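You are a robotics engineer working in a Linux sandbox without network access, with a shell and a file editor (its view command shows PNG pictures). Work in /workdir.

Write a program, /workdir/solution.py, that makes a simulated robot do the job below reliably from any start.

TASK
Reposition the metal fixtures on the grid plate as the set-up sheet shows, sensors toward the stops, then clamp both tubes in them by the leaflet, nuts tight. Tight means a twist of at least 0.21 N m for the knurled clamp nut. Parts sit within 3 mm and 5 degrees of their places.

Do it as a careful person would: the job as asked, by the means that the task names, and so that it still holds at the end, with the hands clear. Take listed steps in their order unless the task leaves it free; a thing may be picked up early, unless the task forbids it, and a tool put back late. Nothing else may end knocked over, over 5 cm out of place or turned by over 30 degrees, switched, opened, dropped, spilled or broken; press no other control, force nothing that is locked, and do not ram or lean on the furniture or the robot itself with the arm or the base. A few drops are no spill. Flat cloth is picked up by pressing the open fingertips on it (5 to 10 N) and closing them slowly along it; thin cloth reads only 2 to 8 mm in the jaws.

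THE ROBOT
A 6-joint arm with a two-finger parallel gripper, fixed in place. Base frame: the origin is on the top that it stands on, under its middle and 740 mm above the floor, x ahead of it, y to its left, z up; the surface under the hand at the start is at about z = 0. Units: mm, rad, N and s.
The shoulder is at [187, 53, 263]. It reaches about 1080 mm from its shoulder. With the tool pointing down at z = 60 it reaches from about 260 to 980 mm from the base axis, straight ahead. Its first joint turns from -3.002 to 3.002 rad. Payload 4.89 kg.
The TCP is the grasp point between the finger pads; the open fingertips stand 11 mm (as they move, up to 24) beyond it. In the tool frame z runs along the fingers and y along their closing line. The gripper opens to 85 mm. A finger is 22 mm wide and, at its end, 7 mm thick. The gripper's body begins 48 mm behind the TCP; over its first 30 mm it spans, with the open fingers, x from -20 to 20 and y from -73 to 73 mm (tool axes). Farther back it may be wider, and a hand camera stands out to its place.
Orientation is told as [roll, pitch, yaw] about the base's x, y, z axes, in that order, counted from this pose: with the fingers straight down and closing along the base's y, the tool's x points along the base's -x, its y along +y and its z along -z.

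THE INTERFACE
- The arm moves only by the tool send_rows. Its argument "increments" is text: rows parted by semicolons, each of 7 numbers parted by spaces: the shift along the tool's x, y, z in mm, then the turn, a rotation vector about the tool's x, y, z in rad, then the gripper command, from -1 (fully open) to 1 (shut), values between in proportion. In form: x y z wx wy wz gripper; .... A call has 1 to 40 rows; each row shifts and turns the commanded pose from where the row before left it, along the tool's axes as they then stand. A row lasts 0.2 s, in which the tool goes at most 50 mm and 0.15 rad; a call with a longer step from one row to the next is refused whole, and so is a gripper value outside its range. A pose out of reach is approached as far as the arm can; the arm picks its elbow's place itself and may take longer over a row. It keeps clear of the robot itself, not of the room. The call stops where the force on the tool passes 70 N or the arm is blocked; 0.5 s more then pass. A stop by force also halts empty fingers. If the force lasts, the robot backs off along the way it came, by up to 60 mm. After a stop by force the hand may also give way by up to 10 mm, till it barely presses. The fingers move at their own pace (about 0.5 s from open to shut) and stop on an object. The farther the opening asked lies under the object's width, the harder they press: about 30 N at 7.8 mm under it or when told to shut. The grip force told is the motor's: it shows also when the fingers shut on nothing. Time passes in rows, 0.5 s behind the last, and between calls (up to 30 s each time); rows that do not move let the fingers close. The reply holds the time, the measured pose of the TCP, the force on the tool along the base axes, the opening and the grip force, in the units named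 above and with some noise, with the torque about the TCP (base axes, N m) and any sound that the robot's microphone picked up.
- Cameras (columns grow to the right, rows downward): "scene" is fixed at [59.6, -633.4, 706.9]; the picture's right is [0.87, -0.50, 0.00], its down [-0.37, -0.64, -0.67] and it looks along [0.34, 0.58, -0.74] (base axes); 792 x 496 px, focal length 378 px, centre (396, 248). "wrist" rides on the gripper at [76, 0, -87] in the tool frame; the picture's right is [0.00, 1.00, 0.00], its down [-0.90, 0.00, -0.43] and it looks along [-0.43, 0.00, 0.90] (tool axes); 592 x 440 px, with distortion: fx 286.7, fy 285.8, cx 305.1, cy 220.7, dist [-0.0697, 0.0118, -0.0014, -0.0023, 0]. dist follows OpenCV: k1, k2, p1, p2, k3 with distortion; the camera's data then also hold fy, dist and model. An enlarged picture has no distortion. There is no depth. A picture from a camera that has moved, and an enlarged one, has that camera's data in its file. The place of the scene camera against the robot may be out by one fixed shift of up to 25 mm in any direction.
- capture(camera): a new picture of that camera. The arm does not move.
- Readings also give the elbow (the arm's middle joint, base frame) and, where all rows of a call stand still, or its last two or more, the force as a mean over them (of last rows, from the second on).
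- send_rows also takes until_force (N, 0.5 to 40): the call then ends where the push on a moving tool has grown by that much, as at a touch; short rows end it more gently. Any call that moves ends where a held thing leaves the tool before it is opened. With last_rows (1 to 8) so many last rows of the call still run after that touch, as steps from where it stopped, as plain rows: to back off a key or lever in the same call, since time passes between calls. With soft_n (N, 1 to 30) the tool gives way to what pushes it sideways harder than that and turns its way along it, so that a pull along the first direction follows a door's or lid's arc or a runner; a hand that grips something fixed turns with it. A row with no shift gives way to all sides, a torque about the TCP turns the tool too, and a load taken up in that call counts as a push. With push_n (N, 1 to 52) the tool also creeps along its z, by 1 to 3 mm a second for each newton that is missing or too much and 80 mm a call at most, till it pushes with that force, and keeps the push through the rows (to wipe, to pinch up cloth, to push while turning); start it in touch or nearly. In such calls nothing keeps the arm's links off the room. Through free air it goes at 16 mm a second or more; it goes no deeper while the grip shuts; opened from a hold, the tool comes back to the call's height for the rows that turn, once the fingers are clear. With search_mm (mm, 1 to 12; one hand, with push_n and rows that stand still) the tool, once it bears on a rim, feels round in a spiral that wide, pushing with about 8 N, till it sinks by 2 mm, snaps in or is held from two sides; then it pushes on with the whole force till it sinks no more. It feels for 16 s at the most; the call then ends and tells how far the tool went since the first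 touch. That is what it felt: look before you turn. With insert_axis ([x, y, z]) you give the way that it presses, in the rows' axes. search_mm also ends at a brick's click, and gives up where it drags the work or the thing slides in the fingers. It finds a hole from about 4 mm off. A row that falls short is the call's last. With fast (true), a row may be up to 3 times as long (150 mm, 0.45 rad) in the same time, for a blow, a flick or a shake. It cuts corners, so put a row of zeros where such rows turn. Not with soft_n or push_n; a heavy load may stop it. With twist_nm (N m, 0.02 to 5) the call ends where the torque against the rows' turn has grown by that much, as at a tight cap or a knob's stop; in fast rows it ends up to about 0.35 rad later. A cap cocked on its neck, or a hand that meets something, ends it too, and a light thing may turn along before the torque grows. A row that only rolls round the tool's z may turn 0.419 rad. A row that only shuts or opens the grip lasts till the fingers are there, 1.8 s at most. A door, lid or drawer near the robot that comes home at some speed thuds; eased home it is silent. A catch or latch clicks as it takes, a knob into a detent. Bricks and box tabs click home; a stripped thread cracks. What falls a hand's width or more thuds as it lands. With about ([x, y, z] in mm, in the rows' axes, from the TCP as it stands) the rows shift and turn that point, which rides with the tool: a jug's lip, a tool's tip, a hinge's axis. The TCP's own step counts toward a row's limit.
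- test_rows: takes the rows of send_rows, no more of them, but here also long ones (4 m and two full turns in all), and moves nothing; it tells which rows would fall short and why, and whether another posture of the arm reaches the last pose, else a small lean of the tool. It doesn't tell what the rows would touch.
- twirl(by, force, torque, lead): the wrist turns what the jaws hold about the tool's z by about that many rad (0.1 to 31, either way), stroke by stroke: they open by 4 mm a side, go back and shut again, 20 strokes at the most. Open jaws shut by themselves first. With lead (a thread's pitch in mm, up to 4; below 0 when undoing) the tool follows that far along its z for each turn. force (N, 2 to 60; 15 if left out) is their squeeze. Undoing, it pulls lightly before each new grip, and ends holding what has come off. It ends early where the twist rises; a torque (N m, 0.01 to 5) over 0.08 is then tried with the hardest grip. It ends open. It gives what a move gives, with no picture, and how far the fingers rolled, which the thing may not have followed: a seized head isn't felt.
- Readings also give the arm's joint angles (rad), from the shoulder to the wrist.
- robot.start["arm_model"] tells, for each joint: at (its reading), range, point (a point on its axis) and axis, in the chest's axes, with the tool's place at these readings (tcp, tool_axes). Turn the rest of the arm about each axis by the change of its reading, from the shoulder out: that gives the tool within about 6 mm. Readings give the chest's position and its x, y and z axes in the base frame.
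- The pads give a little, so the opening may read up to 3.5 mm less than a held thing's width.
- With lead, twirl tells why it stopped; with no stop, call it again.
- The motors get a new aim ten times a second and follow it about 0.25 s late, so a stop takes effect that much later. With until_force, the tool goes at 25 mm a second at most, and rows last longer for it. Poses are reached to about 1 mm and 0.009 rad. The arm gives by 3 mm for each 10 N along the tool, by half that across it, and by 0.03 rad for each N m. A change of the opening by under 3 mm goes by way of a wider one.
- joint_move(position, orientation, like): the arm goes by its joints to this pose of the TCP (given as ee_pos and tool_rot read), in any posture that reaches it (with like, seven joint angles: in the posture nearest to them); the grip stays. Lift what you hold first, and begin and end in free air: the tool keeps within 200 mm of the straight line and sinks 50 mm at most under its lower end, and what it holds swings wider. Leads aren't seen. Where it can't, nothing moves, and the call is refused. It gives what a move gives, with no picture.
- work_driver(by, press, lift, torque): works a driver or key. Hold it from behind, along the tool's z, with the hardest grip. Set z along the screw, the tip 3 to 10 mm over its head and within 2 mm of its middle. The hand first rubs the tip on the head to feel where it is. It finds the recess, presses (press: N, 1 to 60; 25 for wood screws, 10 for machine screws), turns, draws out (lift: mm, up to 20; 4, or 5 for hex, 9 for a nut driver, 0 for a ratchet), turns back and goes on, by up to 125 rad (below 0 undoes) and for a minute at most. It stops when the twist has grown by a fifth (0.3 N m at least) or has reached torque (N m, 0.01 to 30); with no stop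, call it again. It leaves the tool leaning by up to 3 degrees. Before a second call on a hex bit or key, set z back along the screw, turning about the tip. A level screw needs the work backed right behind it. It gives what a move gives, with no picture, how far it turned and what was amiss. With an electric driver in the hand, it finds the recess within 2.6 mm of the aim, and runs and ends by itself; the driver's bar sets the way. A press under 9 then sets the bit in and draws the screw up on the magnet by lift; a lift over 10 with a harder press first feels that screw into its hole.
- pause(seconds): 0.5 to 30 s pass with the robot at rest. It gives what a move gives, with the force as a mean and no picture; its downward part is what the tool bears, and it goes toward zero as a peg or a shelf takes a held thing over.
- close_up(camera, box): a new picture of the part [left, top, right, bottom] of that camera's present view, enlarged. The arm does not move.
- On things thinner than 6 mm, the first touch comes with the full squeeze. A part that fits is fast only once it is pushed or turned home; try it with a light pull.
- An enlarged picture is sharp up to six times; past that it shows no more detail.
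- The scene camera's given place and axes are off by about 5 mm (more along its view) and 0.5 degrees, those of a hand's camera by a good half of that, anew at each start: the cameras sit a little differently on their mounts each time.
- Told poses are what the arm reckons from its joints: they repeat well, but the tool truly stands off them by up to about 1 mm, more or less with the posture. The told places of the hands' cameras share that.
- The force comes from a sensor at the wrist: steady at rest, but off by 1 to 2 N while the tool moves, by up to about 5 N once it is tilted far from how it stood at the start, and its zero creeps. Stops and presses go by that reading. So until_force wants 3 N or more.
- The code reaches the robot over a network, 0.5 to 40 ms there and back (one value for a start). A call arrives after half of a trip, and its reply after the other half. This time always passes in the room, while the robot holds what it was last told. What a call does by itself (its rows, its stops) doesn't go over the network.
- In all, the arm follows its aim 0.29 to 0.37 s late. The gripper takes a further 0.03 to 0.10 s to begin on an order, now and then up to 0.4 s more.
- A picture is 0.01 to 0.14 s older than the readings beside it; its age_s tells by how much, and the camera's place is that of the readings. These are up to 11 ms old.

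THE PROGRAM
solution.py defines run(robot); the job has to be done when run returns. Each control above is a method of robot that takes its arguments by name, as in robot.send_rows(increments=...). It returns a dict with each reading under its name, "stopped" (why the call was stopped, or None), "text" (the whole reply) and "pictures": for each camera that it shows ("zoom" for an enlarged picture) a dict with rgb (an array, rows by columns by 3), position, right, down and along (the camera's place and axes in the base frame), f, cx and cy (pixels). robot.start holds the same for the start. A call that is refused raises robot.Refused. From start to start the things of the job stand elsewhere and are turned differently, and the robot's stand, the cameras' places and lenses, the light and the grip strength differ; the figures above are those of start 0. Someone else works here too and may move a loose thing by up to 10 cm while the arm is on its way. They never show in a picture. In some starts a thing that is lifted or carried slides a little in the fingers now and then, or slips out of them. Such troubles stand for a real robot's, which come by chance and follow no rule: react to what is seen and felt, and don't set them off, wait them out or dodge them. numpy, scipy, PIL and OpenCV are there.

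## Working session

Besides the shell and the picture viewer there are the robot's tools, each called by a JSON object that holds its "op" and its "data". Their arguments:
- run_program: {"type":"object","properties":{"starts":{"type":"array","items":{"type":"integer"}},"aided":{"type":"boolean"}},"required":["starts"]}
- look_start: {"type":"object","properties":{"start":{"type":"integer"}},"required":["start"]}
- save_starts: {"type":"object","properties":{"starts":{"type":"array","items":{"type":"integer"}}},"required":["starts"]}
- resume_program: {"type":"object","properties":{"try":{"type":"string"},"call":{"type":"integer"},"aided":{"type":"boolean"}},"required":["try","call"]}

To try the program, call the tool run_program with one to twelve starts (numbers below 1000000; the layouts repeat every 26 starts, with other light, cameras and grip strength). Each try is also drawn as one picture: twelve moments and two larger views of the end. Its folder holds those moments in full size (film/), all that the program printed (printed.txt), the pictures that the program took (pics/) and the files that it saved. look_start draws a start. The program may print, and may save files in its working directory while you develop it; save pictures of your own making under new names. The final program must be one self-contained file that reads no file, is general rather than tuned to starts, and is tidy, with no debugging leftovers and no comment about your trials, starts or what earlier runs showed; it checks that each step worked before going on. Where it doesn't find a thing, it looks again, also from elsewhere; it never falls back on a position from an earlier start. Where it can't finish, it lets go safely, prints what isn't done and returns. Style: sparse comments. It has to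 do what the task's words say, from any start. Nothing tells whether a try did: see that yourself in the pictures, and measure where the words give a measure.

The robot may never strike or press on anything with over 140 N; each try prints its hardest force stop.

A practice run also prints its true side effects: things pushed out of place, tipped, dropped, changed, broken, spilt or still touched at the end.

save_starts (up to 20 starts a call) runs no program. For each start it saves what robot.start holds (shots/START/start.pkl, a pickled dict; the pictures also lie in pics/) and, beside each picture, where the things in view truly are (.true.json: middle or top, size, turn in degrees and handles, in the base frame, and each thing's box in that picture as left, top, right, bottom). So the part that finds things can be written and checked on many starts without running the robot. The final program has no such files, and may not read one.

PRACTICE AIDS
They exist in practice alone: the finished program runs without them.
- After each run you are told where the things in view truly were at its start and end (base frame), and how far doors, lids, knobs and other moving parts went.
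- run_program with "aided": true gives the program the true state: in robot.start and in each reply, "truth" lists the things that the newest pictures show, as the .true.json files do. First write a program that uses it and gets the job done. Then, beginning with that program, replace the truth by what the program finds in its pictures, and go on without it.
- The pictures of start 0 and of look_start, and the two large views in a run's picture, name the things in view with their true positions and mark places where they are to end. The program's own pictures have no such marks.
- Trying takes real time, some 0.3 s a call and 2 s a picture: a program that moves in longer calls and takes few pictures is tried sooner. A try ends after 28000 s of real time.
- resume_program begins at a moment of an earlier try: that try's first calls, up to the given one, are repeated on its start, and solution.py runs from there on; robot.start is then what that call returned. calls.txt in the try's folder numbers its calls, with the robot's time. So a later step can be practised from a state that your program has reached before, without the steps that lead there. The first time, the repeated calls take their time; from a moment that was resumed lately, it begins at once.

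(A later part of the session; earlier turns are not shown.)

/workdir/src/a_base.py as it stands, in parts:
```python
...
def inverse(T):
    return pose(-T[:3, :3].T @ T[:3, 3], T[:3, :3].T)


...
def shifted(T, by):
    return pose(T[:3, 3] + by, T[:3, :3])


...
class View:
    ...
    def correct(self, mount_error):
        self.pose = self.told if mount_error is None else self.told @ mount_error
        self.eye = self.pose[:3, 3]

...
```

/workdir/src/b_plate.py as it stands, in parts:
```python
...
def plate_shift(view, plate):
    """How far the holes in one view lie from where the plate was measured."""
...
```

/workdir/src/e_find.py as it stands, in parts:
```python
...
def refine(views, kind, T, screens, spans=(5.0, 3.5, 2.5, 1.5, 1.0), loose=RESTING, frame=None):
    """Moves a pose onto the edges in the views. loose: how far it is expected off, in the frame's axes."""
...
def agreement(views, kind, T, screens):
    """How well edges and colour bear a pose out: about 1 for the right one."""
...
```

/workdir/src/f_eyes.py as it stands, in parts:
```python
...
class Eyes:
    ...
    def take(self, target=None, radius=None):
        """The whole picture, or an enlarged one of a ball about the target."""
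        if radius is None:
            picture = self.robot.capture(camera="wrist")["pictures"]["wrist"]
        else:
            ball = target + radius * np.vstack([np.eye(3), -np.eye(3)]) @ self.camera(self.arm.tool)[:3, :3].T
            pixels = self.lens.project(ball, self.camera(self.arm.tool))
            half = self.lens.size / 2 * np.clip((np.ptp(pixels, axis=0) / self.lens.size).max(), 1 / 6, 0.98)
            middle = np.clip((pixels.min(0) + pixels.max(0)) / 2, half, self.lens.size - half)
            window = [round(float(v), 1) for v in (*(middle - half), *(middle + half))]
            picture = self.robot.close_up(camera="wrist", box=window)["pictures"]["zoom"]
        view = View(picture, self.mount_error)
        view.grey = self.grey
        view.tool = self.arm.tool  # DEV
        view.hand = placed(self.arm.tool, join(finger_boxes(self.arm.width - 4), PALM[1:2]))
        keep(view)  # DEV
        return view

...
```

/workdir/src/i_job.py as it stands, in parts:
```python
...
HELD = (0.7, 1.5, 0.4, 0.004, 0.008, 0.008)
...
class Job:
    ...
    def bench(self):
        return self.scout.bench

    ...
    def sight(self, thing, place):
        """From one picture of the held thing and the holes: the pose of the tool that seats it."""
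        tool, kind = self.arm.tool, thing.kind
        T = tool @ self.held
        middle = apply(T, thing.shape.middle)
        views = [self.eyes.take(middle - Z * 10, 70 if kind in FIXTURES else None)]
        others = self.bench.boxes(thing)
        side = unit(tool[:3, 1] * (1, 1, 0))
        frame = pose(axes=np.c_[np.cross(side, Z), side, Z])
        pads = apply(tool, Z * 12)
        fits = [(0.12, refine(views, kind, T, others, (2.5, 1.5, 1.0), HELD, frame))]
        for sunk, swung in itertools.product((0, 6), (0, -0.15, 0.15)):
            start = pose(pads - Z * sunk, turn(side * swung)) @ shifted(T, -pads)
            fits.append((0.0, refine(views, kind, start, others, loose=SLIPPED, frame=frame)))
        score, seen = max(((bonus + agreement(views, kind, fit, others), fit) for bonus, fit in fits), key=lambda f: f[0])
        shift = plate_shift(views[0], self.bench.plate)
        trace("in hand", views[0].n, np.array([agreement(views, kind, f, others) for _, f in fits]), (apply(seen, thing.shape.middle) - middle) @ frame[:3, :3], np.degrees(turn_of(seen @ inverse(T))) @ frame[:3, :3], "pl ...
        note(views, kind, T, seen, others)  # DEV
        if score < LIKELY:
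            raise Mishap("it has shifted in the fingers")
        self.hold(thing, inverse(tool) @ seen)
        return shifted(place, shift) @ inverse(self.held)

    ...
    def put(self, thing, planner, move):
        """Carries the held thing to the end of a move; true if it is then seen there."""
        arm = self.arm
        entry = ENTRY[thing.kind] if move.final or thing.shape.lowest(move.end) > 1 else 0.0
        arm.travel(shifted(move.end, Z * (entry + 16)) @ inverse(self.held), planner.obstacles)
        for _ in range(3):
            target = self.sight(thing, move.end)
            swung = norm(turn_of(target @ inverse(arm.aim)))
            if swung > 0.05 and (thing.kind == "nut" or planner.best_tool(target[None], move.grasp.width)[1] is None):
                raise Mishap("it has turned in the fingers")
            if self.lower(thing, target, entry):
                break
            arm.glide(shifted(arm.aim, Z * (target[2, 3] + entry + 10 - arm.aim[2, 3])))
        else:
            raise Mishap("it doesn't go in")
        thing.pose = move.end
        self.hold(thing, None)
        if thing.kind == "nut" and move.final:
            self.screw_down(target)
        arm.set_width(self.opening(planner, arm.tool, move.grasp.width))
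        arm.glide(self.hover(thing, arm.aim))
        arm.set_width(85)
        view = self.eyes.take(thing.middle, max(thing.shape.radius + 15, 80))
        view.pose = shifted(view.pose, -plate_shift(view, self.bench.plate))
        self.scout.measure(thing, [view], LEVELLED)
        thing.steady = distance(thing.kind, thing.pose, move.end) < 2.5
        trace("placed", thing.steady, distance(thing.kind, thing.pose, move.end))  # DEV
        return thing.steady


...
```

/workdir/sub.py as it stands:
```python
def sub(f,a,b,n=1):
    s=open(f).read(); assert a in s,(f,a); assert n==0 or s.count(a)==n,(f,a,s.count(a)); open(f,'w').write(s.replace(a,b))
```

```bash
cd /workdir && cat src/c_kin.py src/d_arm.py src/g_plan.py
```

```text
# ---------------------------------------------------------------- the arm's reach

class Kinematics:
    """Closed-form joint angles for the posture family that the arm starts in."""

    def __init__(self, start):
        model = start["arm_model"]
        used = [0, 1, 3, 4, 5, 6]
        chest = np.array([0.0, 0.0, start["chest position"][2]])
        p = np.array(model["point"])[used] + chest
        axes = np.array(model["axis"])[used]
        tcp = np.array(model["tcp"]) + chest
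        self.root = p[0]
        self.side = (p[5] - p[0]) @ axes[1]
        self.upper = norm(np.cross(p[2] - p[1], axes[1]))
        self.fore = norm(np.cross(p[3] - p[2], axes[1]))
        self.neck = abs((p[5] - p[4]) @ axes[4])
        self.hand = (tcp - p[4]) @ axes[5]
        self.limits = np.array(model["range"])[used]

    def solve(self, T):
        """Joint angles and the points shoulder, elbow and three of the wrist; None if out of reach."""
        tool_z = T[:3, 2]
        third = T[:3, 3] - self.hand * tool_z
        d = third - self.root
        radius = np.hypot(d[0], d[1])
        if radius < self.side + 40:
            return None
        swing = np.arctan2(d[1], d[0]) - np.arcsin(self.side / radius)
        out = np.array([np.cos(swing), np.sin(swing), 0.0])
        across = np.array([-out[1], out[0], 0.0])
        pitch = np.arctan2(-(tool_z @ out), -tool_z[2])
        neck = -np.cos(pitch) * out + np.sin(pitch) * Z
        second = third + self.neck * neck
        u, h = (second - self.root) @ out, second[2] - self.root[2]
        cosine = (u * u + h * h - self.upper ** 2 - self.fore ** 2) / (2 * self.upper * self.fore)
        if abs(cosine) > 1:
            return None
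        elbow = np.arccos(cosine)
        lift = np.arctan2(u, h) - np.arctan2(self.fore * np.sin(elbow), self.upper + self.fore * cosine)
        q = np.array([swing, lift, elbow, lift + elbow - pitch, np.arccos(np.clip(across @ tool_z, -1, 1)),
                      np.arctan2(-(neck @ T[:3, 1]), neck @ T[:3, 0])])
        bend = self.root + self.upper * (np.sin(lift) * out + np.cos(lift) * Z)
        return q, np.array([self.root + self.side * across, bend, second - self.side * across, second, third])

    def joints(self, T, spare=1.0):
        """Joint angles if the pose is reached clear of the robot itself, with room to spare; else None."""
        solved = self.solve(T)
        if solved is None:
            return None
        q, (_, elbow, first, _, third) = solved
        forearm = elbow + (first - elbow) * np.arange(8)[:, None] / 7
        gap = min((norm((forearm - POLE)[:, :2]) - (90, 90, 90, 72, 72, 72, 72, 96)).min(),
                  norm((third - self.root)[:2]) - 255, norm((T[:3, 3] - self.root)[:2]) - 200)
        left = np.minimum(q - self.limits[:, 0], self.limits[:, 1] - q) - spare * np.array([5, 5, 17, 5, 5, 6]) / 100
        return q if gap > 6 * spare and left.min() > 0 and np.sin(q[4]) > 0.35 + 0.1 * spare else None

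    def coordinates(self, T):
        """Swing, radius of the wrist, height of the TCP and the wrist's three angles."""
        solved = self.solve(T)
        if solved is None:
            return None
        q, points = solved
        radius = (points[4] - self.root) @ [np.cos(q[0]), np.sin(q[0]), 0]
        return np.array([q[0], radius, T[2, 3], q[1] + q[2] - q[3], q[4], q[5]])

    def pose_at(self, coordinates):
        swing, radius, height, pitch, lean, roll = coordinates
        out, across = turn(Z * swing).T[:2]
        neck = -np.cos(pitch) * out + np.sin(pitch) * Z
        tool_z = np.cos(lean) * across + np.sin(lean) * np.cross(neck, across)
        axes = np.c_[neck, np.cross(tool_z, neck), tool_z] @ turn(Z * roll)
        rise = height - self.hand * tool_z[2] + self.neck * neck[2] - self.root[2]
        longest = np.sqrt(max((self.upper + self.fore - 3) ** 2 - rise ** 2, 0)) + self.neck * np.cos(pitch)
        tcp = self.root + min(radius, longest) * out + self.side * across + self.hand * tool_z
        return pose((tcp[0], tcp[1], height), axes)

    def sweep(self, start, end):
        """Poses from one set of coordinates to another, two for each row of the motion."""
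        if np.allclose(start, end):
            return []
        count = 2
        while True:
            poses = [self.pose_at(start + (end - start) * i / count) for i in range(count + 1)]
            steps = [inverse(a) @ b for a, b in zip(poses, poses[1:])]
            longest = max(max(norm(s[:3, 3]) / 21, np.arccos(min(1, (np.trace(s) - 2) / 2)) / 0.07) for s in steps)
            if longest <= 1:
                return poses[1:]
            count = 2 * int(np.ceil(count * longest / 2))


# ---------------------------------------------------------------- moving

def line(start, end, step=40.0, angle=0.13):
    way, swing = end[:3, 3] - start[:3, 3], turn_of(end @ inverse(start))
    count = max(1, int(np.ceil(max(norm(way) / step, norm(swing) / angle))))
    return [nudged(start, np.r_[way, swing] * (i + 1) / count) for i in range(count)]


class Arm:
    def __init__(self, robot):
        self.robot = robot
        self.reach = Kinematics(robot.start)
        self.grip = -1.0
        self.load = join()
        self.read(robot.start)
        self.lose_track()

    def read(self, reply):
        self.reply = reply
        self.tool = pose(reply["ee_pos"], Rotation.from_euler("xyz", reply["tool_rot"]).as_matrix() @ pointing_down())
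        self.force = np.array(reply["contact_force"], float)
        self.width = reply["width"]

    def boxes(self, T, width=85.0):
        hand = placed(T, join(finger_boxes(width), PALM))
        solved = self.reach.solve(T)
        if solved is None:
            return hand
        _, elbow, first, second, third = solved[1]
        return join(hand, bar(0.5 * (elbow + first), first, 36), bar(first, second, 44), bar(second, third, 44))

    def gap(self, T, obstacles, cap=30.0):
        width = 85.0 if self.grip == -1 else self.width
        return clearance(join(self.boxes(T, width), placed(T, self.load)), obstacles, cap)

    def lose_track(self):
        self.aim, self.doubt = self.tool, np.full(6, 4.0)

    def trim(self):
        """Draws the estimate of the commanded pose toward a reading in free air; readings scatter about it."""
        gain = self.doubt / (self.doubt + 1)
        self.aim = nudged(self.aim, gain * np.r_[(self.tool - self.aim)[:3, 3], turn_of(self.tool @ inverse(self.aim))])
        self.doubt = gain + 0.01

    def follow(self, poses, rest=0, **options):
        """Goes through the poses, a row each. False if it was stopped or fell short."""
        poses = list(poses) or [self.aim]
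        poses += poses[-1:] * rest
        for first in range(0, len(poses), 40):
            rows, start = [], self.aim
            for T in poses[first:first + 40]:
                step = inverse(self.aim) @ T
                rows.append(" ".join(f"{v:.6f}" for v in (*step[:3, 3], *turn_of(step), self.grip)))
                self.aim = T
            self.read(self.robot.send_rows(increments="; ".join(rows), **options))
            trace("rows", len(rows), options, self.tool[:3, 3], (self.tool - self.aim)[:3, 3], self.force, self.width, self.reply["stopped"], extra(self.reply))  # DEV
            stopped = self.reply["stopped"] or "out of reach" in self.reply["text"]
            if stopped and "until_force" in options:
                way = unit((self.aim - start)[:3, 3])
                self.aim = shifted(self.aim, way * (way @ (self.tool - self.aim)[:3, 3]))
                self.doubt[:3] += way ** 2
            if "push_n" in options or norm((self.tool - self.aim)[:3, 3]) > 4 or (stopped and not options):
                self.lose_track()
            if stopped:
                return False
        return True

    def feel(self, shift, force, step=3.0):
        """A guarded move. False if it met something."""
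        return self.follow(line(self.aim, shifted(self.aim, shift), step), until_force=force)

    def glide(self, T):
        if not self.follow(line(self.aim, T, 20.0)):
            raise Mishap("the move was stopped")
        self.trim()

    def set_width(self, width):
        self.grip = float(np.clip(1 - width / 42.5, -1, 1))
        self.follow([], rest=1)

    def route(self, start, end, obstacles, margin=14.0):
        """The lowest path that rises, swings about the base and sinks clear of the obstacles."""
        a, b = self.reach.coordinates(start), self.reach.coordinates(end)
        if a is None or b is None:
            return None
        ends = [min(margin, self.gap(T, obstacles)) - 1.5 for T in (start, end)]
        for rise, least_swing in itertools.product((0, 20, 40, 60, 80, 100, 130, 160, 200, 250, 310), (-np.pi, -1.8)):
            up, over = a.copy(), b.copy()
            for corner in (up, over):
                corner[0], corner[2] = max(corner[0], least_swing), max(corner[2], min(a[2], b[2]) + rise)
            path = []
            for leg, least in (((up, over), margin), ((a, up), ends[0]), ((over, b), ends[1])):
                poses = self.reach.sweep(*leg)
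                if not all(self.reach.joints(T, -0.5) is not None and self.gap(T, obstacles, margin + 1) > least
                           for T in poses):
                    break
                path.append(poses[1::2] + poses[-1:])
            else:
                return path[1] + path[0] + path[2]
        return None

    def travel(self, T, obstacles):
        path = self.route(self.aim, T, obstacles)
        if path is None:
            via = self.reach.pose_at((-1.0, 480, 300, 0, np.pi / 2, 0))
            legs = self.route(self.aim, via, obstacles), self.route(via, T, obstacles)
            if None in legs:
                raise Mishap("there is no clear path")
            path = legs[0] + legs[1]
        if not self.follow(path, rest=2):
            raise Mishap("the move was stopped")
        self.trim()


# ---------------------------------------------------------------- choosing grasps

# closing axis, width, point between the pads, how far the fingertips may pass it, drawback
GRIPS = {
    "vee": [(X, 20, (0, 0, 16), (10, 6, 0), 0.0), (Y, 52, (0, 0, 18), (12, 8, 4, 0), 0.3)],
    "stop": [(X, 20, (0, 0, 44), (12, 8, 4, 0), 0.0), (Y, 32, (0, 0, 44), (12, 8, 4, 0), 0.15),
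             (Y, 32, (0, 0, 31), (8, 4, 0), 0.0), (Y, 32, (0, 0, 56), (8, 4), 0.6)],
    "sensor": [(Y, 28, (0, 0, 44), (12, 8, 4, 0), 0.15), (Y, 28, (0, 0, 31), (8, 4, 0), 0.1),
               (X, 20, (0, 0, 54), (5, 0), 0.9)],
    "tube": [(Y, 25, (x, 0, 0), (10, 5), abs(x) / 50) for x in (0, -15, 15, -40, 40)],
    "strap": [(X, 22, (0, y, 6), (11, 4), abs(y) / 40) for y in (0, -15, 15, -30, 30, -45, 45)],
    "washer": [(Y, 24, (0, 0, 0), (2.8,), 0.0)] + [(Y, 24, (x, 0, 0), (1, 0, -1), 0.6) for x in (-6, 6)],
    "nut": [(Y, 32, (0, 0, 13.5), (9, 5), 0.0)],
}
STEEPEST = {"tube": 0.4, "strap": 0.4, "washer": 0.1, "nut": 0.03}
HOVER = 65.0


class Grasp:
    def __init__(self, tool, width, cost):
        self.tool, self.width, self.cost = tool, width, cost


@functools.lru_cache(None)
def grasps(kind):
    """Poses of the tool in a part's frame."""
    found = []
    for axis, width, point, depths, drawback in GRIPS[kind]:
        hand = join(finger_boxes(width + 5), PALM)
        for angle, side, depth in itertools.product(np.radians(np.arange(0, 360, 7.5)), (1, -1), depths):
            along = turn(axis * angle) @ -Z
            T = pose(point + along * (depth - fingertip(width)), np.c_[np.cross(axis * side, along), axis * side, along])
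            if clearance(placed(T, hand), SHAPES[kind].boxes, 3.0) > 1.5:
                found.append(Grasp(T, width, drawback + 0.03 * (12 - depth)))
    return found


@functools.lru_cache(None)
def variants(kind):
    """The turns that leave a part looking the same."""
    spins = [pose(axes=turn(ROUND[kind] * k * np.pi / 12)) for k in range(24)] if kind in ROUND else [pose()]
    return np.array([spin @ s for spin in spins for s in SHAPES[kind].symmetry])


def tilt(tools):
    return np.arccos(np.clip(-tools[..., 2, 2], -1, 1))


class Move:
    def __init__(self, grasp, turned, end):
        self.grasp, self.turned, self.end = grasp, turned, end
        self.final = False


class Planner:
    """Plans the next move of one thing, with the others as obstacles."""

    def __init__(self, arm, bench, thing):
        self.arm, self.bench, self.thing = arm, bench, thing
        self.obstacles = bench.boxes(thing)

    def room(self, T, width, opening):
        fingers = placed(T, join(finger_boxes(opening), finger_boxes(width)[::3]))
        return min(clearance(fingers, self.obstacles, 6.0), clearance(self.arm.boxes(T)[6:], self.obstacles, 12.0) - 6)

    def best_tool(self, tools, width, bound=np.inf, steepest=1.1):
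        """The cost and index of the best tool pose that is in reach and has room."""
        rated = []
        costs = tilt(tools) * (0.6 + tilt(tools)) + 3 * np.abs(tools[:, 2, 1])
        for i in np.flatnonzero((tilt(tools) < steepest) & (np.abs(tools[:, 2, 1]) < 0.5) & (costs < bound)):
            q = self.arm.reach.joints(tools[i])
            if q is not None and self.arm.reach.joints(shifted(tools[i], Z * (HOVER + 30))) is not None:
                rated.append((costs[i] + 0.02 * abs(q[5]) + 0.3 * ramp(abs(q[5]), 2.7, 3.0) + 0.4 * ramp(q[2], 0.45, 0.2), i))
        best = bound, None
        for cost, i in sorted(rated):
            if cost >= best[0]:
                break
            aside = self.room(shifted(tools[i], Z * 5), width, width + 6)
            if aside > 0.7 and self.room(tools[i], width, width + 6) > 0.7:
                best = min(best, (cost + 0.7 * ramp(aside, 5, 0.7), i), key=lambda item: item[0])
        return best

    def transfer(self, start, ends, steepest=1.1):
        """The best single move from a pose to one of the ends, if there is any."""
        turns = variants(self.thing.kind)
        starts, ends = start @ turns, np.concatenate([end @ turns for end in ends])
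        options = []
        for grasp in grasps(self.thing.kind):
            first, last = tilt(starts @ grasp.tool).min(), tilt(ends @ grasp.tool).min()
            if first < 1.1 and last < steepest:
                options.append((grasp.cost + last * (0.6 + last), first * (0.6 + first), grasp))
        bound, move = np.inf, None
        for later, sooner, grasp in sorted(options, key=lambda item: item[0] + item[1]):
            if later + sooner >= bound - 0.1:
                break
            pick_cost, i = self.best_tool(starts @ grasp.tool, grasp.width, bound - later)
            if i is not None:
                put_cost, j = self.best_tool(ends @ grasp.tool, grasp.width, bound - grasp.cost - pick_cost, steepest)
                if j is not None:
                    bound, move = grasp.cost + pick_cost + put_cost, Move(grasp, turns[i], ends[j])
        return move

    def stopovers(self, rest):
        """Free places to set the thing down for a new grip; an upright fixture goes into spare holes."""
        plate, shape = self.bench.plate, self.thing.shape
        others = join(placed(plate, STUD_BOXES), *[t.boxes for t in self.bench.things if t is not self.thing])
        if rest is shape.rests[0] and self.thing.kind in FIXTURES:
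            places = [pose((x, -100, PLATE_TOP), turn(Z * np.pi / 2)) for x in (-180, -20, 20, 180)]
            places += [pose((x, y, PLATE_TOP)) for x in (-200, 200) for y in (-80, 0)]
            yaws, count = (0, np.pi), 4
            rest = pose()
        else:
            places = [pose((x, y, 0)) for y in (-230, -280, -330) for x in (0, -60, 60, -120, 120, 180)]
            yaws, count = np.arange(8) * np.pi / 4, 1
            rest = shifted(rest, -apply(rest, shape.middle) * (1, 1, 0))
        places.sort(key=lambda T: -round(clearance(placed(plate @ T @ rest, shape.boxes), others, 90.0)))
        return [plate @ T @ pose(axes=turn(Z * yaw)) @ rest for T in places[:count] for yaw in yaws]

    def next_move(self, start, goal):
        rests = self.thing.shape.rests
        move = self.transfer(start, [goal], STEEPEST.get(self.thing.kind, 1.1))
        if move:
            move.final = True
            return move
        upright = self.stopovers(rests[0])
        move = self.transfer(start, upright)
        for rest in sorted(rests[1:], key=lambda T: -((start @ variants(self.thing.kind))[:, 2, :3] @ T[2, :3]).max()):
            if move is None:
                useful = [T for T in self.stopovers(rest) if self.transfer(T, upright)]
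                move = self.transfer(start, useful) if useful else None
        return move

    def dragging(self, goal):
        """For a hemmed-in thing: a pose of the shut fingers on its top, and a shift that frees it."""
        thing, beside = self.thing, self.obstacles[1:]
        top = np.r_[thing.middle[:2], apply(thing.pose, thing.shape.corners)[:, 2].max() + fingertip(0)]
        tools = np.array([pose(top, pointing_down(yaw * np.pi / 6, lean)) for yaw in range(12) for lean in (0, 0.25, -0.25)])
        _, index = self.best_tool(tools + pose(Z * 3) - pose(), 0)

        def gap(shift):
            return clearance(placed(pose(shift), thing.boxes), beside)

        for shift in sorted(np.vstack([circle(r, 16) for r in (12, 24, 48)]), key=lambda s: 0.1 * norm(s) - gap(s))[:12]:
            if (index is not None and all(gap(shift * k / 4) > min(gap(0 * Z), 1) - 1 for k in range(1, 5))
                    and self.next_move(shifted(thing.pose, shift), goal)):
                return tools[index], shift
        raise Mishap("there is no room to grip it")
```

```bash
cd /workdir && cat src/e_find.py src/e_world.py
```

```text
# ---------------------------------------------------------------- finding things in pictures

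CONTRAST = np.array([[1 / 3, 1 / 3, 1 / 3], [2.0, -2.0, 0.0], [0.0, -2.0, 2.0]], np.float32)
USUAL_AGREEMENT = {"vee": 0.75, "stop": 0.6, "sensor": 0.68, "tube": 0.52, "strap": 0.8, "washer": 0.78, "nut": 0.85,
                   "rack": 0.5}
USUAL_AGREEMENT["card"] = 0.7  # DEV
RESTING = (20, 20, 4, 0.15, 0.15, 0.5)
LEVELLED = (20, 20, 0.15, 0.003, 0.003, 0.5)


def ramp(value, low, high):
    return np.clip((value - low) / (high - low), 0, 1)


def plate_colour(views, plate):
    spots = apply(plate, HOLES[(HOLES[:, 0] < 200) & (HOLES[:, 1] < 100)] + (20, 20, 0))
    values = [sample(v.rgb, pixels)[v.inside(pixels)] for v in views for pixels in [v.project(spots)]]
    return np.median(np.vstack(values), 0).astype(np.float32)


def layers(view, kind, blur=0.7):
    """The picture relative to the plate's grey, and as a fourth layer how much it has the colour of a kind."""
    if getattr(view, "layer_kind", None) != kind:
        plain = (view.rgb.astype(np.float32) + 4) / (view.grey + 4)
        logs = np.log(cv2.GaussianBlur(plain, (0, 0), 0.8))
        red, blue, light = logs[..., 0] - logs[..., 1], logs[..., 2] - logs[..., 1], logs[..., 1]
        glare = ramp(view.rgb.max(2).astype(np.float32), 235, 250)
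        neutral = ramp(np.hypot(red, blue), 0.16, 0.06)
        if kind == "vee":
            around = np.maximum(cv2.blur(np.maximum(light, 0), (91, 91)), 0)
            match = neutral * ramp(light - around, -0.3, -0.6)
        elif kind == "stop":
            match = ramp(red, 0.1, 0.45) * ramp(blue, -0.2, -0.45)
        elif kind == "sensor":
            match = ramp(blue - red, 0.2, 0.7)
        elif kind == "nut":
            match = ramp(red + blue, 0.15, 0.55) * ramp(red, 0.1, 0.3)
        elif kind == "strap":
            match = np.maximum(ramp(0.4 * red - blue, 0.09, 0.2), glare) * ramp(red, 0.22, 0.12)
        elif kind == "card":
            match = ramp(light, 0.15, 0.4) * ramp(red, -0.14, -0.06)
        else:
            match = np.maximum(neutral, glare) * ramp(light, -0.8, -0.5)
        view.layer_kind, view.layer_cache = kind, {0: np.dstack([plain, match])}
    if blur not in view.layer_cache:
        view.layer_cache[blur] = cv2.GaussianBlur(view.layer_cache[0], (0, 0), blur)
    return view.layer_cache[blur]


def edge_points(shape, T, eye, screens=None):
    """Visible edge points, the outward direction across each, its weight and whether it bounds the colour."""
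    index, outline = shape.visible(T, eye)
    local = shape.points[index]
    n1, n2 = shape.normal1[index], shape.normal2[index]
    across = unit(np.cross(shape.along[index], apply(inverse(T), eye) - local))
    across *= np.where((across * (n1 + n2)).sum(1) < 0, -1, 1)[:, None]
    coloured = outline & (shape.owner[index] < len(shape.solids))
    cut = np.maximum(np.abs((across * n1).sum(1)) + np.abs((across * n2).sum(1)) - 1, 0)
    points = apply(T, local - across * (shape.rounding * cut * coloured * shape.sharp[index])[:, None])
    weight = shape.weight[index] * np.where(coloured | (shape.owner[index] < 0), 1.0, 0.4)
    keep = np.ones(len(points), bool) if screens is None else ~hidden(points + 2 * unit(eye - points), eye, screens)
    return points[keep], across[keep] @ T[:3, :3].T, weight[keep], coloured[keep]


def edge_offsets(view, kind, T, screens, span):
    """For the edges of a shape: how far from each the picture has its edge, and how clear that is."""
    points, across, weight, coloured = edge_points(SHAPES[kind], T, view.eye, screens)
    keep = view.inside(view.project(points), 4) & ~hidden(2 * points - view.eye, view.eye, view.hand)
    points, across, weight, coloured = points[keep], across[keep], weight[keep], coloured[keep]
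    if len(points) < 6:
        return None
    scale = view.scale(points.mean(0))
    step = max(span / 10, 0.4 / scale)
    shifts = np.arange(-13, 14) * step
    start = view.project(points)
    normal = view.project(points + across) - start
    tangent = normal[:, ::-1] * (1, -1)
    pixels = (start[:, None, None] + normal[:, None, None] * shifts[:, None, None]
              + tangent[:, None, None] * np.array([-1.0, 0.0, 1.0])[:, None])
    blur = 0.7 if step * scale < 1.2 else 1.5 if step * scale < 2.5 else 3.0
    profile = sample(layers(view, kind, blur), pixels).mean(2)
    change = profile[:, 4:] - profile[:, :-4]
    strength = norm(change[..., :3] @ CONTRAST.T) / (profile[..., :3].mean((1, 2))[:, None] + 0.15)
    strength = np.sqrt(strength + 0.01) - 0.1 - 0.8 * change[..., 3] * coloured[:, None]
    rated = strength[:, 1:-1] * np.exp(-0.5 * (shifts[3:-3] / max(span, 1.5 / scale)) ** 2)
    peak = (strength[:, 1:-1] >= strength[:, :-2]) & (strength[:, 1:-1] >= strength[:, 2:])
    best = np.where(peak, rated, -1).argmax(1) + 1
    before, at, after = (strength[np.arange(len(best)), best + k] for k in (-1, 0, 1))
    offset = shifts[best + 2] + step * np.clip(0.5 * (after - before) / (2 * at - before - after + 1e-6), -1, 1)
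    clear = ramp(at, 0.08, 0.3) * peak.any(1)
    inner = sample(layers(view, kind), start - normal * 2.5)[:, 3]
    return points, across, weight, offset, clear, np.where(coloured, inner, np.nan), np.full(len(points), scale)


def all_offsets(views, kind, T, screens, span):
    found = [f for f in (edge_offsets(v, kind, T, screens, span) for v in views) if f is not None]
    return [np.concatenate(column) for column in zip(*found)]


def refine(views, kind, T, screens, spans=(5.0, 3.5, 2.5, 1.5, 1.0), loose=RESTING, frame=None):
    """Moves a pose onto the edges in the views. loose: how far it is expected off, in the frame's axes."""
    shape, first = SHAPES[kind], T
    axes = np.eye(3) if frame is None else frame[:3, :3]
    prior = np.kron(np.eye(2), axes.T) / np.array(loose)[:, None]
    if kind in ROUND:
        prior = np.vstack([prior, np.r_[0, 0, 0, 1e3 * T[:3, :3] @ ROUND[kind]]])
    for span in spans:
        found = all_offsets(views, kind, T, screens, span)
        if not found:
            break
        points, across, weight, offset, clear, _, scale = found
        middle = apply(T, shape.middle)
        slope = np.c_[across, np.cross(points - middle, across)]
        moved = np.r_[middle - apply(first, shape.middle), turn_of(T @ inverse(first))]
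        noise = 0.1 + 0.3 / scale
        step = np.zeros(6)
        for tolerance in (1.0, 0.5, 0.3, 0.3):
            w = clear * weight / 15 / noise ** 2 / (1 + ((offset - slope @ step) / (noise + 0.4 * tolerance * span)) ** 2)
            step = np.linalg.solve(slope.T @ (slope * w[:, None]) + prior.T @ prior,
                                   slope.T @ (w * offset) - prior.T @ prior @ moved)
        T = shifted(pose(axes=turn(step[3:])) @ shifted(T, -middle), middle + step[:3])
    return T


def agreement(views, kind, T, screens):
    """How well edges and colour bear a pose out: about 1 for the right one."""
    found = all_offsets(views, kind, T, screens, 1.5)
    if not found or np.isnan(found[5]).all():
        return 0.0
    _, across, weight, offset, clear, inner, scale = found
    support = clear * np.exp(-0.5 * (offset / (0.5 + 0.5 / scale)) ** 2)
    mean = np.average(support, weights=weight)
    if kind == "tube":
        ends = weight * (np.abs(across @ T[:3, 0]) > 0.5)
        mean *= ramp((ends @ support + 5) / (ends.sum() + 10), -0.3, 0.5)
    one_sided = norm(np.average((support - mean)[:, None] * across, 0, weight))
    share = weight.sum() / edge_points(SHAPES[kind], T, views[0].eye)[2].sum() / min(len(views), 2)
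    return (mean - one_sided) * ramp(np.nanmean(inner), 0.05, 0.6) * ramp(share, 0, 0.5) / USUAL_AGREEMENT[kind]


def slide_to_ends(views, T, screens):
    """Shifts a tube along itself to where its ends are seen."""
    def ends(shift):
        moved = T @ pose(X * shift)
        found = all_offsets(views, "tube", moved, screens, 2.5)
        return (found[2] * found[4] * np.exp(-found[3] ** 2 / 8))[np.abs(found[1] @ T[:3, 0]) > 0.5].sum() if found else 0
    return refine(views, "tube", T @ pose(X * max(np.arange(-48, 49, 3.0), key=ends)), screens, (2.5, 1.5, 1.0))


def level_grid(middle, half, step):
    ticks = np.arange(-half, half + step / 2, step)
    return middle + np.stack([*np.meshgrid(ticks, ticks), np.zeros((len(ticks),) * 2)], -1)


def evidence(view, kind, middle, cells, cell):
    """Maps on a level through the middle: 16 directions of edge, then 16 of edge with the kind's colour inside."""
    grid = level_grid(middle, cells * cell, cell / 2)
    pixels = view.project(grid)
    patch = sample(layers(view, kind, 0.7 if view.scale(middle) * cell < 4 else 1.5), pixels)
    valid = cv2.erode(view.inside(pixels).astype(np.float32), np.ones((5, 5)))
    feature = np.log(patch[..., :3] + 0.05) @ CONTRAST.T
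    gx, gy = (cv2.Sobel(feature, -1, *d, scale=0.25) for d in ((1, 0), (0, 1)))
    xx, yy, xy = (gx * gx).sum(2), (gy * gy).sum(2), (gx * gy).sum(2)
    amount = ramp(np.sqrt(xx + yy), 0.04, 0.25) * valid / (xx + yy + 1e-6)
    colour = cv2.GaussianBlur(patch[..., 3], (0, 0), 2.0)
    cx, cy = (cv2.Sobel(colour, -1, *d, scale=0.7) * valid for d in ((1, 0), (0, 1)))
    plain, tinted = [], []
    for a in np.arange(16) * np.pi / 8:
        if len(plain) < 8:
            edge = np.maximum((np.cos(2 * a) * (xx - yy) + np.sin(2 * a) * 2 * xy - 0.5 * (xx + yy)) * 2 * amount, 0)
            plain.append(cv2.GaussianBlur(cv2.dilate(edge.astype(np.float32), np.ones((3, 3))), (0, 0), 1.2)[::2, ::2])
        else:
            plain.append(plain[-8])
        tinted.append(0.5 * plain[-1] - 0.5 * (np.cos(a) * cx + np.sin(a) * cy)[::2, ::2])
    return np.array(plain + tinted, np.float32), valid[::2, ::2]


def guesses(views, kind, spot, levels, window, count):
    """The resting poses within a window about a spot that match the views best."""
    shape = SHAPES[kind]
    cell = 2.0
    inner = int(window / cell)
    cells = inner + int(1.3 * shape.radius / cell) + 3
    found, maps = [], {}
    for number, rest in enumerate(shape.rests if views else ()):
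        upright = kind in ROUND and abs(rest[2, :3] @ ROUND[kind]) > 0.99
        twofold = any(abs((rest @ s @ inverse(rest))[2, 2] - 1) < 1e-3 for s in shape.symmetry[1:])
        yaws = [0.0] if upright else np.arange(0, np.pi * (1 if twofold else 2), 3.2 * cell / shape.radius)
        for level in levels:
            if level == PLATE_TOP and kind in FIXTURES and number == 0:
                level -= PIN
            middle = np.r_[spot[:2], level + apply(rest, shape.middle)[2]]
            plane = np.r_[spot[:2], 20 * round(middle[2] / 20)]
            if plane[2] not in maps:
                maps[plane[2]] = [[np.lib.stride_tricks.sliding_window_view(m, (2 * inner + 1,) * 2, (-2, -1))
                                   for m in evidence(v, kind, plane, cells, cell)] for v in views]
            for yaw in yaws:
                axes = turn(Z * yaw) @ rest[:3, :3]
                T = pose(middle - axes @ shape.middle, axes)
                total, seen, full = 0.0, 0.0, 0.0
                for view, (windows, valid) in zip(views, maps[plane[2]]):
                    points, across, weight, coloured = edge_points(shape, T, view.eye)
                    pick = np.searchsorted(np.cumsum(weight), (np.arange(48) + 0.5) * weight.sum() / 48)
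                    ray = points[pick] - view.eye
                    flat = view.eye + ray * ((plane[2] - view.eye[2]) / ray[:, 2:]) - plane
                    col, row = np.clip(np.round(flat[:, :2] / cell) + cells - inner, 0, 2 * (cells - inner)).astype(int).T
                    direction = np.round(np.arctan2(across[pick, 1], across[pick, 0]) * 8 / np.pi).astype(int) % 16
                    total = total + windows[direction + 16 * coloured[pick], row, col].sum(0)
                    seen = seen + 4 * valid[row[::4], col[::4]].sum(0)
                    full += 48
                score = total / (0.85 * seen + 0.15 * full + 6)
                for _ in range(2):
                    row, col = np.unravel_index(score.argmax(), score.shape)
                    found.append((score[row, col], shifted(T, cell * np.array([col - inner, row - inner, 0]))))
                    score[max(row - 10, 0):row + 11, max(col - 10, 0):col + 11] = -1
    found.sort(key=lambda item: -item[0])
    best = []
    for score, T in found:
        if score < max(0.25, 0.65 * found[0][0]) or len(best) == count:
            break
        if all(distance(kind, T, other) > 3 * cell + 0.1 * shape.radius for _, other in best):
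            best.append((score, T))
    return best


def distance(kind, first, second):
    """How far the ends of a thing lie apart in two poses, its symmetry taken into account."""
    shape = SHAPES[kind]
    marks = np.array([ROUND[kind], -ROUND[kind]]) if kind in ROUND else np.vstack([np.eye(3), -np.eye(3)])
    marks = shape.middle + marks * shape.radius
    return min(norm(apply(first @ s, marks) - apply(second, marks)).max() for s in shape.symmetry)


def showing(views, spot, count):
    """The views that show a spot best."""
    def rating(view):
        pixel = view.project(spot)
        room = min(pixel.min(), (view.size - pixel).min()) / view.scale(spot)
        return -1 if hidden(spot[None], view.eye, view.hand)[0] else min(room + 20, 90) * min(view.scale(spot), 1.5)
    return sorted((v for v in views if rating(v) > 0), key=rating, reverse=True)[:count]


def colour_map(views, kind, grid):
    total, seen = np.zeros((2,) + grid.shape[:2], np.float32)
    for view in views:
        pixels = view.project(grid)
        valid = view.inside(pixels)
        valid[valid] = ~hidden(grid[valid], view.eye, view.hand)
        if valid.any():
            total[valid] += sample(layers(view, kind, 1.5), pixels[valid])[:, 3]
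            seen += valid
    return total / np.maximum(seen, 1), seen > 0


def colour_spots(views, kind, grid, weight, window):
    """Middles of windows that together cover all places with the colour of a kind."""
    amount = cv2.GaussianBlur(weight * colour_map(views, kind, grid)[0], (0, 0), 2.5)
    while amount.max() > 0.15:
        spot = grid[np.unravel_index(amount.argmax(), amount.shape)]
        amount[np.abs(grid - spot).max(2) <= window - 5] = 0
        yield spot


def find_cards(views, plate):
    """The set-up sheet and the leaflet, which lean back behind the plate."""
    step, half = 4.0, 720.0
    x, y, yaw = np.meshgrid(np.arange(-420, 421, 6.0), np.arange(125, 300, 5.0), np.radians(np.arange(-21, 22, 1.5)))
    score = np.zeros(x.shape)
    for height in (0.0, 30.0, 70.0, 120.0):
        white, seen = colour_map(views, "card", apply(plate, level_grid(Z * height * CARD_LEAN[2, 2], half, step)))
        white = cv2.GaussianBlur(cv2.morphologyEx(white, cv2.MORPH_CLOSE, np.ones((3, 3))), (0, 0), 1.0)
        white[~seen] = np.nan
        back = height * CARD_LEAN[1, 2]
        pairs = [((u, 6), (u, -6)) for u in np.linspace(-200, 200, 8)] if not height else [
            ((208 * s, back), (220 * s, back)) for s in (-1, 1)]
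        for pair in pairs:
            inside, outside = (sample(white, (np.stack([x + u * np.cos(yaw) - v * np.sin(yaw),
                                                        y + u * np.sin(yaw) + v * np.cos(yaw)], -1) + half) / step)
                               for u, v in pair)
            score += np.nan_to_num(inside - outside, nan=0.3) / 14
    cards = []
    while score.max() > 0.35 and len(cards) < 2:
        i = np.unravel_index(score.argmax(), score.shape)
        T = plate @ pose((x[i], y[i], 0), turn(Z * yaw[i]))
        if DEBUG: print("card", score[i], x[i], y[i], yaw[i])  # DEV
        cards.append(Thing("card", refine(views, "card", T, join(), (5.0, 3.5, 2.5), LEVELLED)))
        score[np.abs(x - x[i]) < 400] = 0
    return cards


# ---------------------------------------------------------------- what is known about the bench

SURE, LIKELY = 0.8, 0.5


def distinct(found, count):
    """The best of the (agreement, thing) pairs that don't overlap."""
    best = []
    for score, thing in sorted(found, key=lambda item: -item[0]):
        if len(best) < count and all(clearance(thing.boxes, other.boxes) > -3 for _, other in best):
            best.append((score, thing))
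    return best


def settle_down(thing):
    """Lays a thing exactly on the surface that it seems to rest on. False if it leans on something."""
    shape, T = thing.shape, thing.pose
    if thing.kind in ROUND and abs(T[2, :3] @ ROUND[thing.kind]) < 0.995:
        axis = ROUND[thing.kind]
        T = thing.pose = T @ pose(axes=turn(axis * np.arctan2(-T[2, 1], T[2, :3] @ np.cross(axis, Y))))
    up = max((rest[2, :3] @ s[:3, :3] for rest in shape.rests for s in variants(thing.kind)), key=lambda u: u @ T[2, :3])
    lean = np.cross(T[:3, :3] @ up, Z)
    axes = turn(lean) @ T[:3, :3]
    T = pose(thing.middle - axes @ shape.middle, axes)
    levels = [0.0, PLATE_TOP] + [PLATE_TOP - PIN] * bool(thing.kind in FIXTURES and up[2] > 0.99)
    level = min(levels, key=lambda z: abs(z - shape.lowest(T)))
    if norm(lean) * shape.radius > 3.0 or abs(level - shape.lowest(T)) > 3.0:
        return False
    thing.pose = shape.resting(T, level)
    return True


class Bench:
    def __init__(self, plate):
        self.plate = plate
        self.things = []

    def boxes(self, *without):
        things = [t.boxes for t in self.things if t not in without]
        return join(BENCH, ROBOT_FOOT, placed(self.plate, join(PLATE_BOX, TAB_BOXES, STUD_BOXES)), *things)

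    def of_kind(self, *kinds):
        return [t for t in self.things if t.kind in kinds]

    def levels(self, kind, spot, window):
        x, y, _ = np.abs(apply(inverse(self.plate), spot))
        if kind not in COUNT:
            return [0.0]
        levels = [0.0] if x > PLATE_HALF[0] - window or y > PLATE_HALF[1] - window else []
        if kind == "tube" or (x < PLATE_HALF[0] + window and y < PLATE_HALF[1] + window):
            levels.append(PLATE_TOP)
        return levels

    def chances(self, kind, grid):
        """How much the colour of a kind counts at each point of a grid."""
        def under(*boxes):
            return hidden(grid.reshape(-1, 3) * (1, 1, 0), Z * 1e6, join(*boxes)).reshape(grid.shape[:2])

        weight = 1.0 * under(placed(self.plate, WORK_AREA))
        weight[under(ROBOT_FOOT[:1], *[t.boxes for t in self.of_kind("card")])] = 0
        if kind in ("tube", "washer", "rack"):
            steel = under(placed(self.plate, PLATE_BOX), *[t.boxes for t in self.of_kind("rack") if kind != "tube"])
            weight[ndimage.binary_dilation(steel | (weight == 0), iterations=2)] *= 0.2
        return weight

    def search(self, views, kind, middle, half, count, without=()):
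        """The likeliest things of a kind in a square about the middle, as (agreement, thing)."""
        window = 50.0
        loose = RESTING if kind in COUNT else LEVELLED
        others = self.boxes(*without)
        solid = self.boxes(*without, *(self.of_kind("rack", "vee") if kind == "tube" else ()))
        grid = level_grid(np.r_[middle[:2], 30.0 if kind in FIXTURES else 12.0], half, 4.0)
        found, tried = [], []
        for spot in colour_spots(views, kind, grid, self.chances(kind, grid), window):
            for s0, T in guesses(showing(views, spot, 3), kind, spot, self.levels(kind, spot, window), window, 6):
                if clearance(Thing(kind, T).body, solid) > -10 and all(distance(kind, T, t) > 4 for t in tried):
                    tried.append(T)
                    chosen = showing(views, Thing(kind, T).middle, 4)
                    thing = Thing(kind, refine(chosen, kind, T, others, loose=loose))
                    if clearance(thing.body, solid) > -7:
                        if kind == "tube" and agreement(chosen, kind, thing.pose, others) > 0.7:
                            thing.pose = slide_to_ends(chosen, thing.pose, others)
                        found.append((agreement(chosen, kind, thing.pose, others), thing))
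                        if DEBUG and found[-1][0] > 0.6: print(kind, round(s0, 2), round(found[-1][0], 2), thing.middle, thing.pose[2, :3], round(clearance(thing.body, solid), 1))  # DEV
            if sum(score > SURE for score, _ in distinct(found, count)) == count:
                break
        return distinct(found, count)
```

```bash
cd /workdir && cat sub.py dev.py build && cat > tmp/e.py <<'EOF'
from sub import sub
sub('src/i_job.py', """        fits = [(0.12, refine(views, kind, T, others, (2.5, 1.5, 1.0), HELD, frame))]
        for sunk, swung in itertools.product((0, 6), (0, -0.15, 0.15)):
""", """        fits = [(0.15, refine(views, kind, T, others, (2.5, 1.5, 1.0), HELD, frame))]
        for sunk, swung in itertools.product((0, 6), (0, -0.15, 0.15)) if agreement(views, kind, fits[0][1], others) < 0.7 else ():
""")
sub('src/f_eyes.py', """            picture = self.robot.capture(camera="wrist")["pictures"]["wrist"]
""", """            reply, name = self.robot.capture(camera="wrist"), "wrist"
""")
sub('src/f_eyes.py', """            picture = self.robot.close_up(camera="wrist", box=window)["pictures"]["zoom"]
        view = View(picture, self.mount_error)
""", """            reply, name = self.robot.close_up(camera="wrist", box=window), "zoom"
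        view = View(reply["pictures"][name], self.mount_error)
        view.truth = reply.get("truth")  # DEV
""")
sub('src/i_job.py', """        view.pose = shifted(view.pose, -plate_shift(view, self.bench.plate))
""", """        view.correct(inverse(view.told) @ shifted(view.pose, -plate_shift(view, self.bench.plate)))
""")
sub('src/e_world.py', "for s0, T in guesses", "for _, T in guesses")
sub('src/e_world.py', "print(kind, round(s0, 2), round", "print(kind, round")
EOF
./py tmp/e.py && ./build && cat src/b_plate.py | sed -n 60,120p; nproc
```

```text
def sub(f,a,b,n=1):
    s=open(f).read(); assert a in s,(f,a); assert n==0 or s.count(a)==n,(f,a,s.count(a)); open(f,'w').write(s.replace(a,b))
import glob, json, cv2, numpy as np, pickle, os
def lib(pat='src/*.py'):
    g={}
    for f in sorted(glob.glob('/workdir/'+pat)): exec(compile(open(f).read(),f,'exec'),g)
    return g
def pic(f):
    d=json.load(open(f[:-4]+'.json')); d['rgb']=cv2.imread(f)[:,:,::-1].copy(); return d
def truth(s):
    T={}
    for c in ('scene','wrist'):
        for t in json.load(open(f'/workdir/shots/{s%26}/pics/000_{c}.true.json'))['things']: T[(t['name'],tuple(t['centre']))]=t
    return list(T.values())
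np.set_printoptions(precision=2,suppress=True,linewidth=160)
def true_plate(s):
    s%=26
    p,a=((526.6,-109.4),-45)
    if s in(3,10,17,24): p=(562.0,-144.8)
    if s==2: p=(526.6,-180.1)
    if s in(5,6,7,12,19,21,22): p,a=(295,-450),-90
    if s==14: p,a=(245,-500),-90
    T=np.eye(4); T[:2,3]=p; a=np.radians(a); T[:2,:2]=[[np.cos(a),-np.sin(a)],[np.sin(a),np.cos(a)]]; return T
def grid(ims,cols):
    ims=list(ims); h=max(i.shape[0] for i in ims); w=max(i.shape[1] for i in ims)
    ims=[cv2.copyMakeBorder(np.ascontiguousarray(i),0,h-i.shape[0],0,w-i.shape[1],0) for i in ims]
    while len(ims)%cols: ims.append(np.zeros_like(ims[0]))
    return np.vstack([np.hstack(ims[i:i+cols]) for i in range(0,len(ims),cols)])
def run_dir(n):
    a=str(n).split('_'); return glob.glob(f'/workdir/runs/{int(a[0]):03d}_'+('start'+a[1] if len(a)>1 else '*'))[0]
def load_views(n,View):
    f=open(run_dir(n)+'/views.pkl','rb'); out=[]
    while True:
        try: d=pickle.load(f)
        except EOFError: return out
        v=View.__new__(View); v.__dict__.update(d); v.rgb=cv2.imdecode(d['rgb'],1); v.n=len(out); out.append(v)
#!/bin/sh
cd /workdir; cat src/*.py > solution.py
[ "$1" = final ] && { grep -v '# DEV$' solution.py > /tmp/s.py; cp /tmp/s.py solution.py; }
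python3 -m pyflakes solution.py 2>/dev/null; python3 -c "import solution"; wc -l solution.py
1669 solution.py
            middle = np.add(corner, (5, 2.5))
            found.append((within.sum() - 0.01 * norm(middle - index.mean(0)),
                          pose(axes @ np.r_[(middle + origin) * PITCH, 0], axes)))
    if len(found) < 2:
        return None, 0, 0
    found.sort(key=lambda item: -item[0])
    return found[0][1], round(found[0][0]), round(found[0][0] - found[1][0])


def match_holes(view, dots, plate, within):
    if not len(dots):
        return HOLES[:0], dots
    gap, index = cKDTree(apply(plate, HOLES)).query(view.on_level(dots, PLATE_TOP))
    return HOLES[index[gap < within]], dots[gap < within]


def facing_front(plate, views):
    """Turns the plate pose so that hole A1 lies at the yellow corner."""
    def yellow(T):
        mark = apply(T, circle(2.5, 8) + (6 - PLATE_HALF[0], 6 - PLATE_HALF[1], PLATE_TOP))
        red, green, blue = np.vstack([sample(v.rgb, p)[v.inside(p)] for v in views for p in [v.project(mark)]]).T + 8.0
        return np.sum((green > 1.25 * blue) & (np.abs(red / green - 1.25) < 0.25)) + 4 * (inverse(T)[1, 3] < 0)
    return max((plate, plate @ pose(axes=turn(Z * np.pi))), key=yellow)


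def plate_shift(view, plate):
    """How far the holes in one view lie from where the plate was measured."""
    holes, dots = match_holes(view, dark_dots(view), plate, 3.0)
    if len(holes) < 3:
        return np.zeros(3)

    def misfit(shift):
        return np.r_[(view.project(apply(plate, holes) + shift) - dots).ravel() / view.scale(apply(plate, holes[0])), 0.2 * shift]
    trace("holes", len(holes), np.abs(least_squares(misfit, np.zeros(3), loss="soft_l1", f_scale=0.15).fun).mean())  # DEV
    return least_squares(misfit, np.zeros(3), loss="soft_l1", f_scale=0.15).x


def calibrate(views, plate):
    """Fits the plate pose and the error of the hand camera's mount to the holes in several views."""
    def unpack(x):
        return pose(x[:3], turn(x[3:6])), nudged(plate, np.r_[x[6:8], 0, x[8:11]])

    def misfit(x):
        mount, T = unpack(x)
        errors = [(v.project(apply(T, holes), v.told @ mount) - seen).ravel()
                  for v, (holes, seen) in zip(views, matches)]
        return np.concatenate(errors + [x[:3] * 0.05, x[3:6] * 25, x[8:10] * 300])

    dots = [dark_dots(v) for v in views]
    x = np.zeros(11)
    for within in (14.0, 4.0, 1.5):
        matches = [match_holes(v, d, unpack(x)[1], within) for v, d in zip(views, dots)]
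        x = least_squares(misfit, x, loss="soft_l1", f_scale=0.4, x_scale="jac").x
        for v in views:
            v.correct(unpack(x)[0])
    if sum(len(holes) >= 12 for holes, _ in matches) < 3:
        raise Failed("too few holes seen to calibrate the camera")
    x[8:10] = 0
    return unpack(x)


2
```

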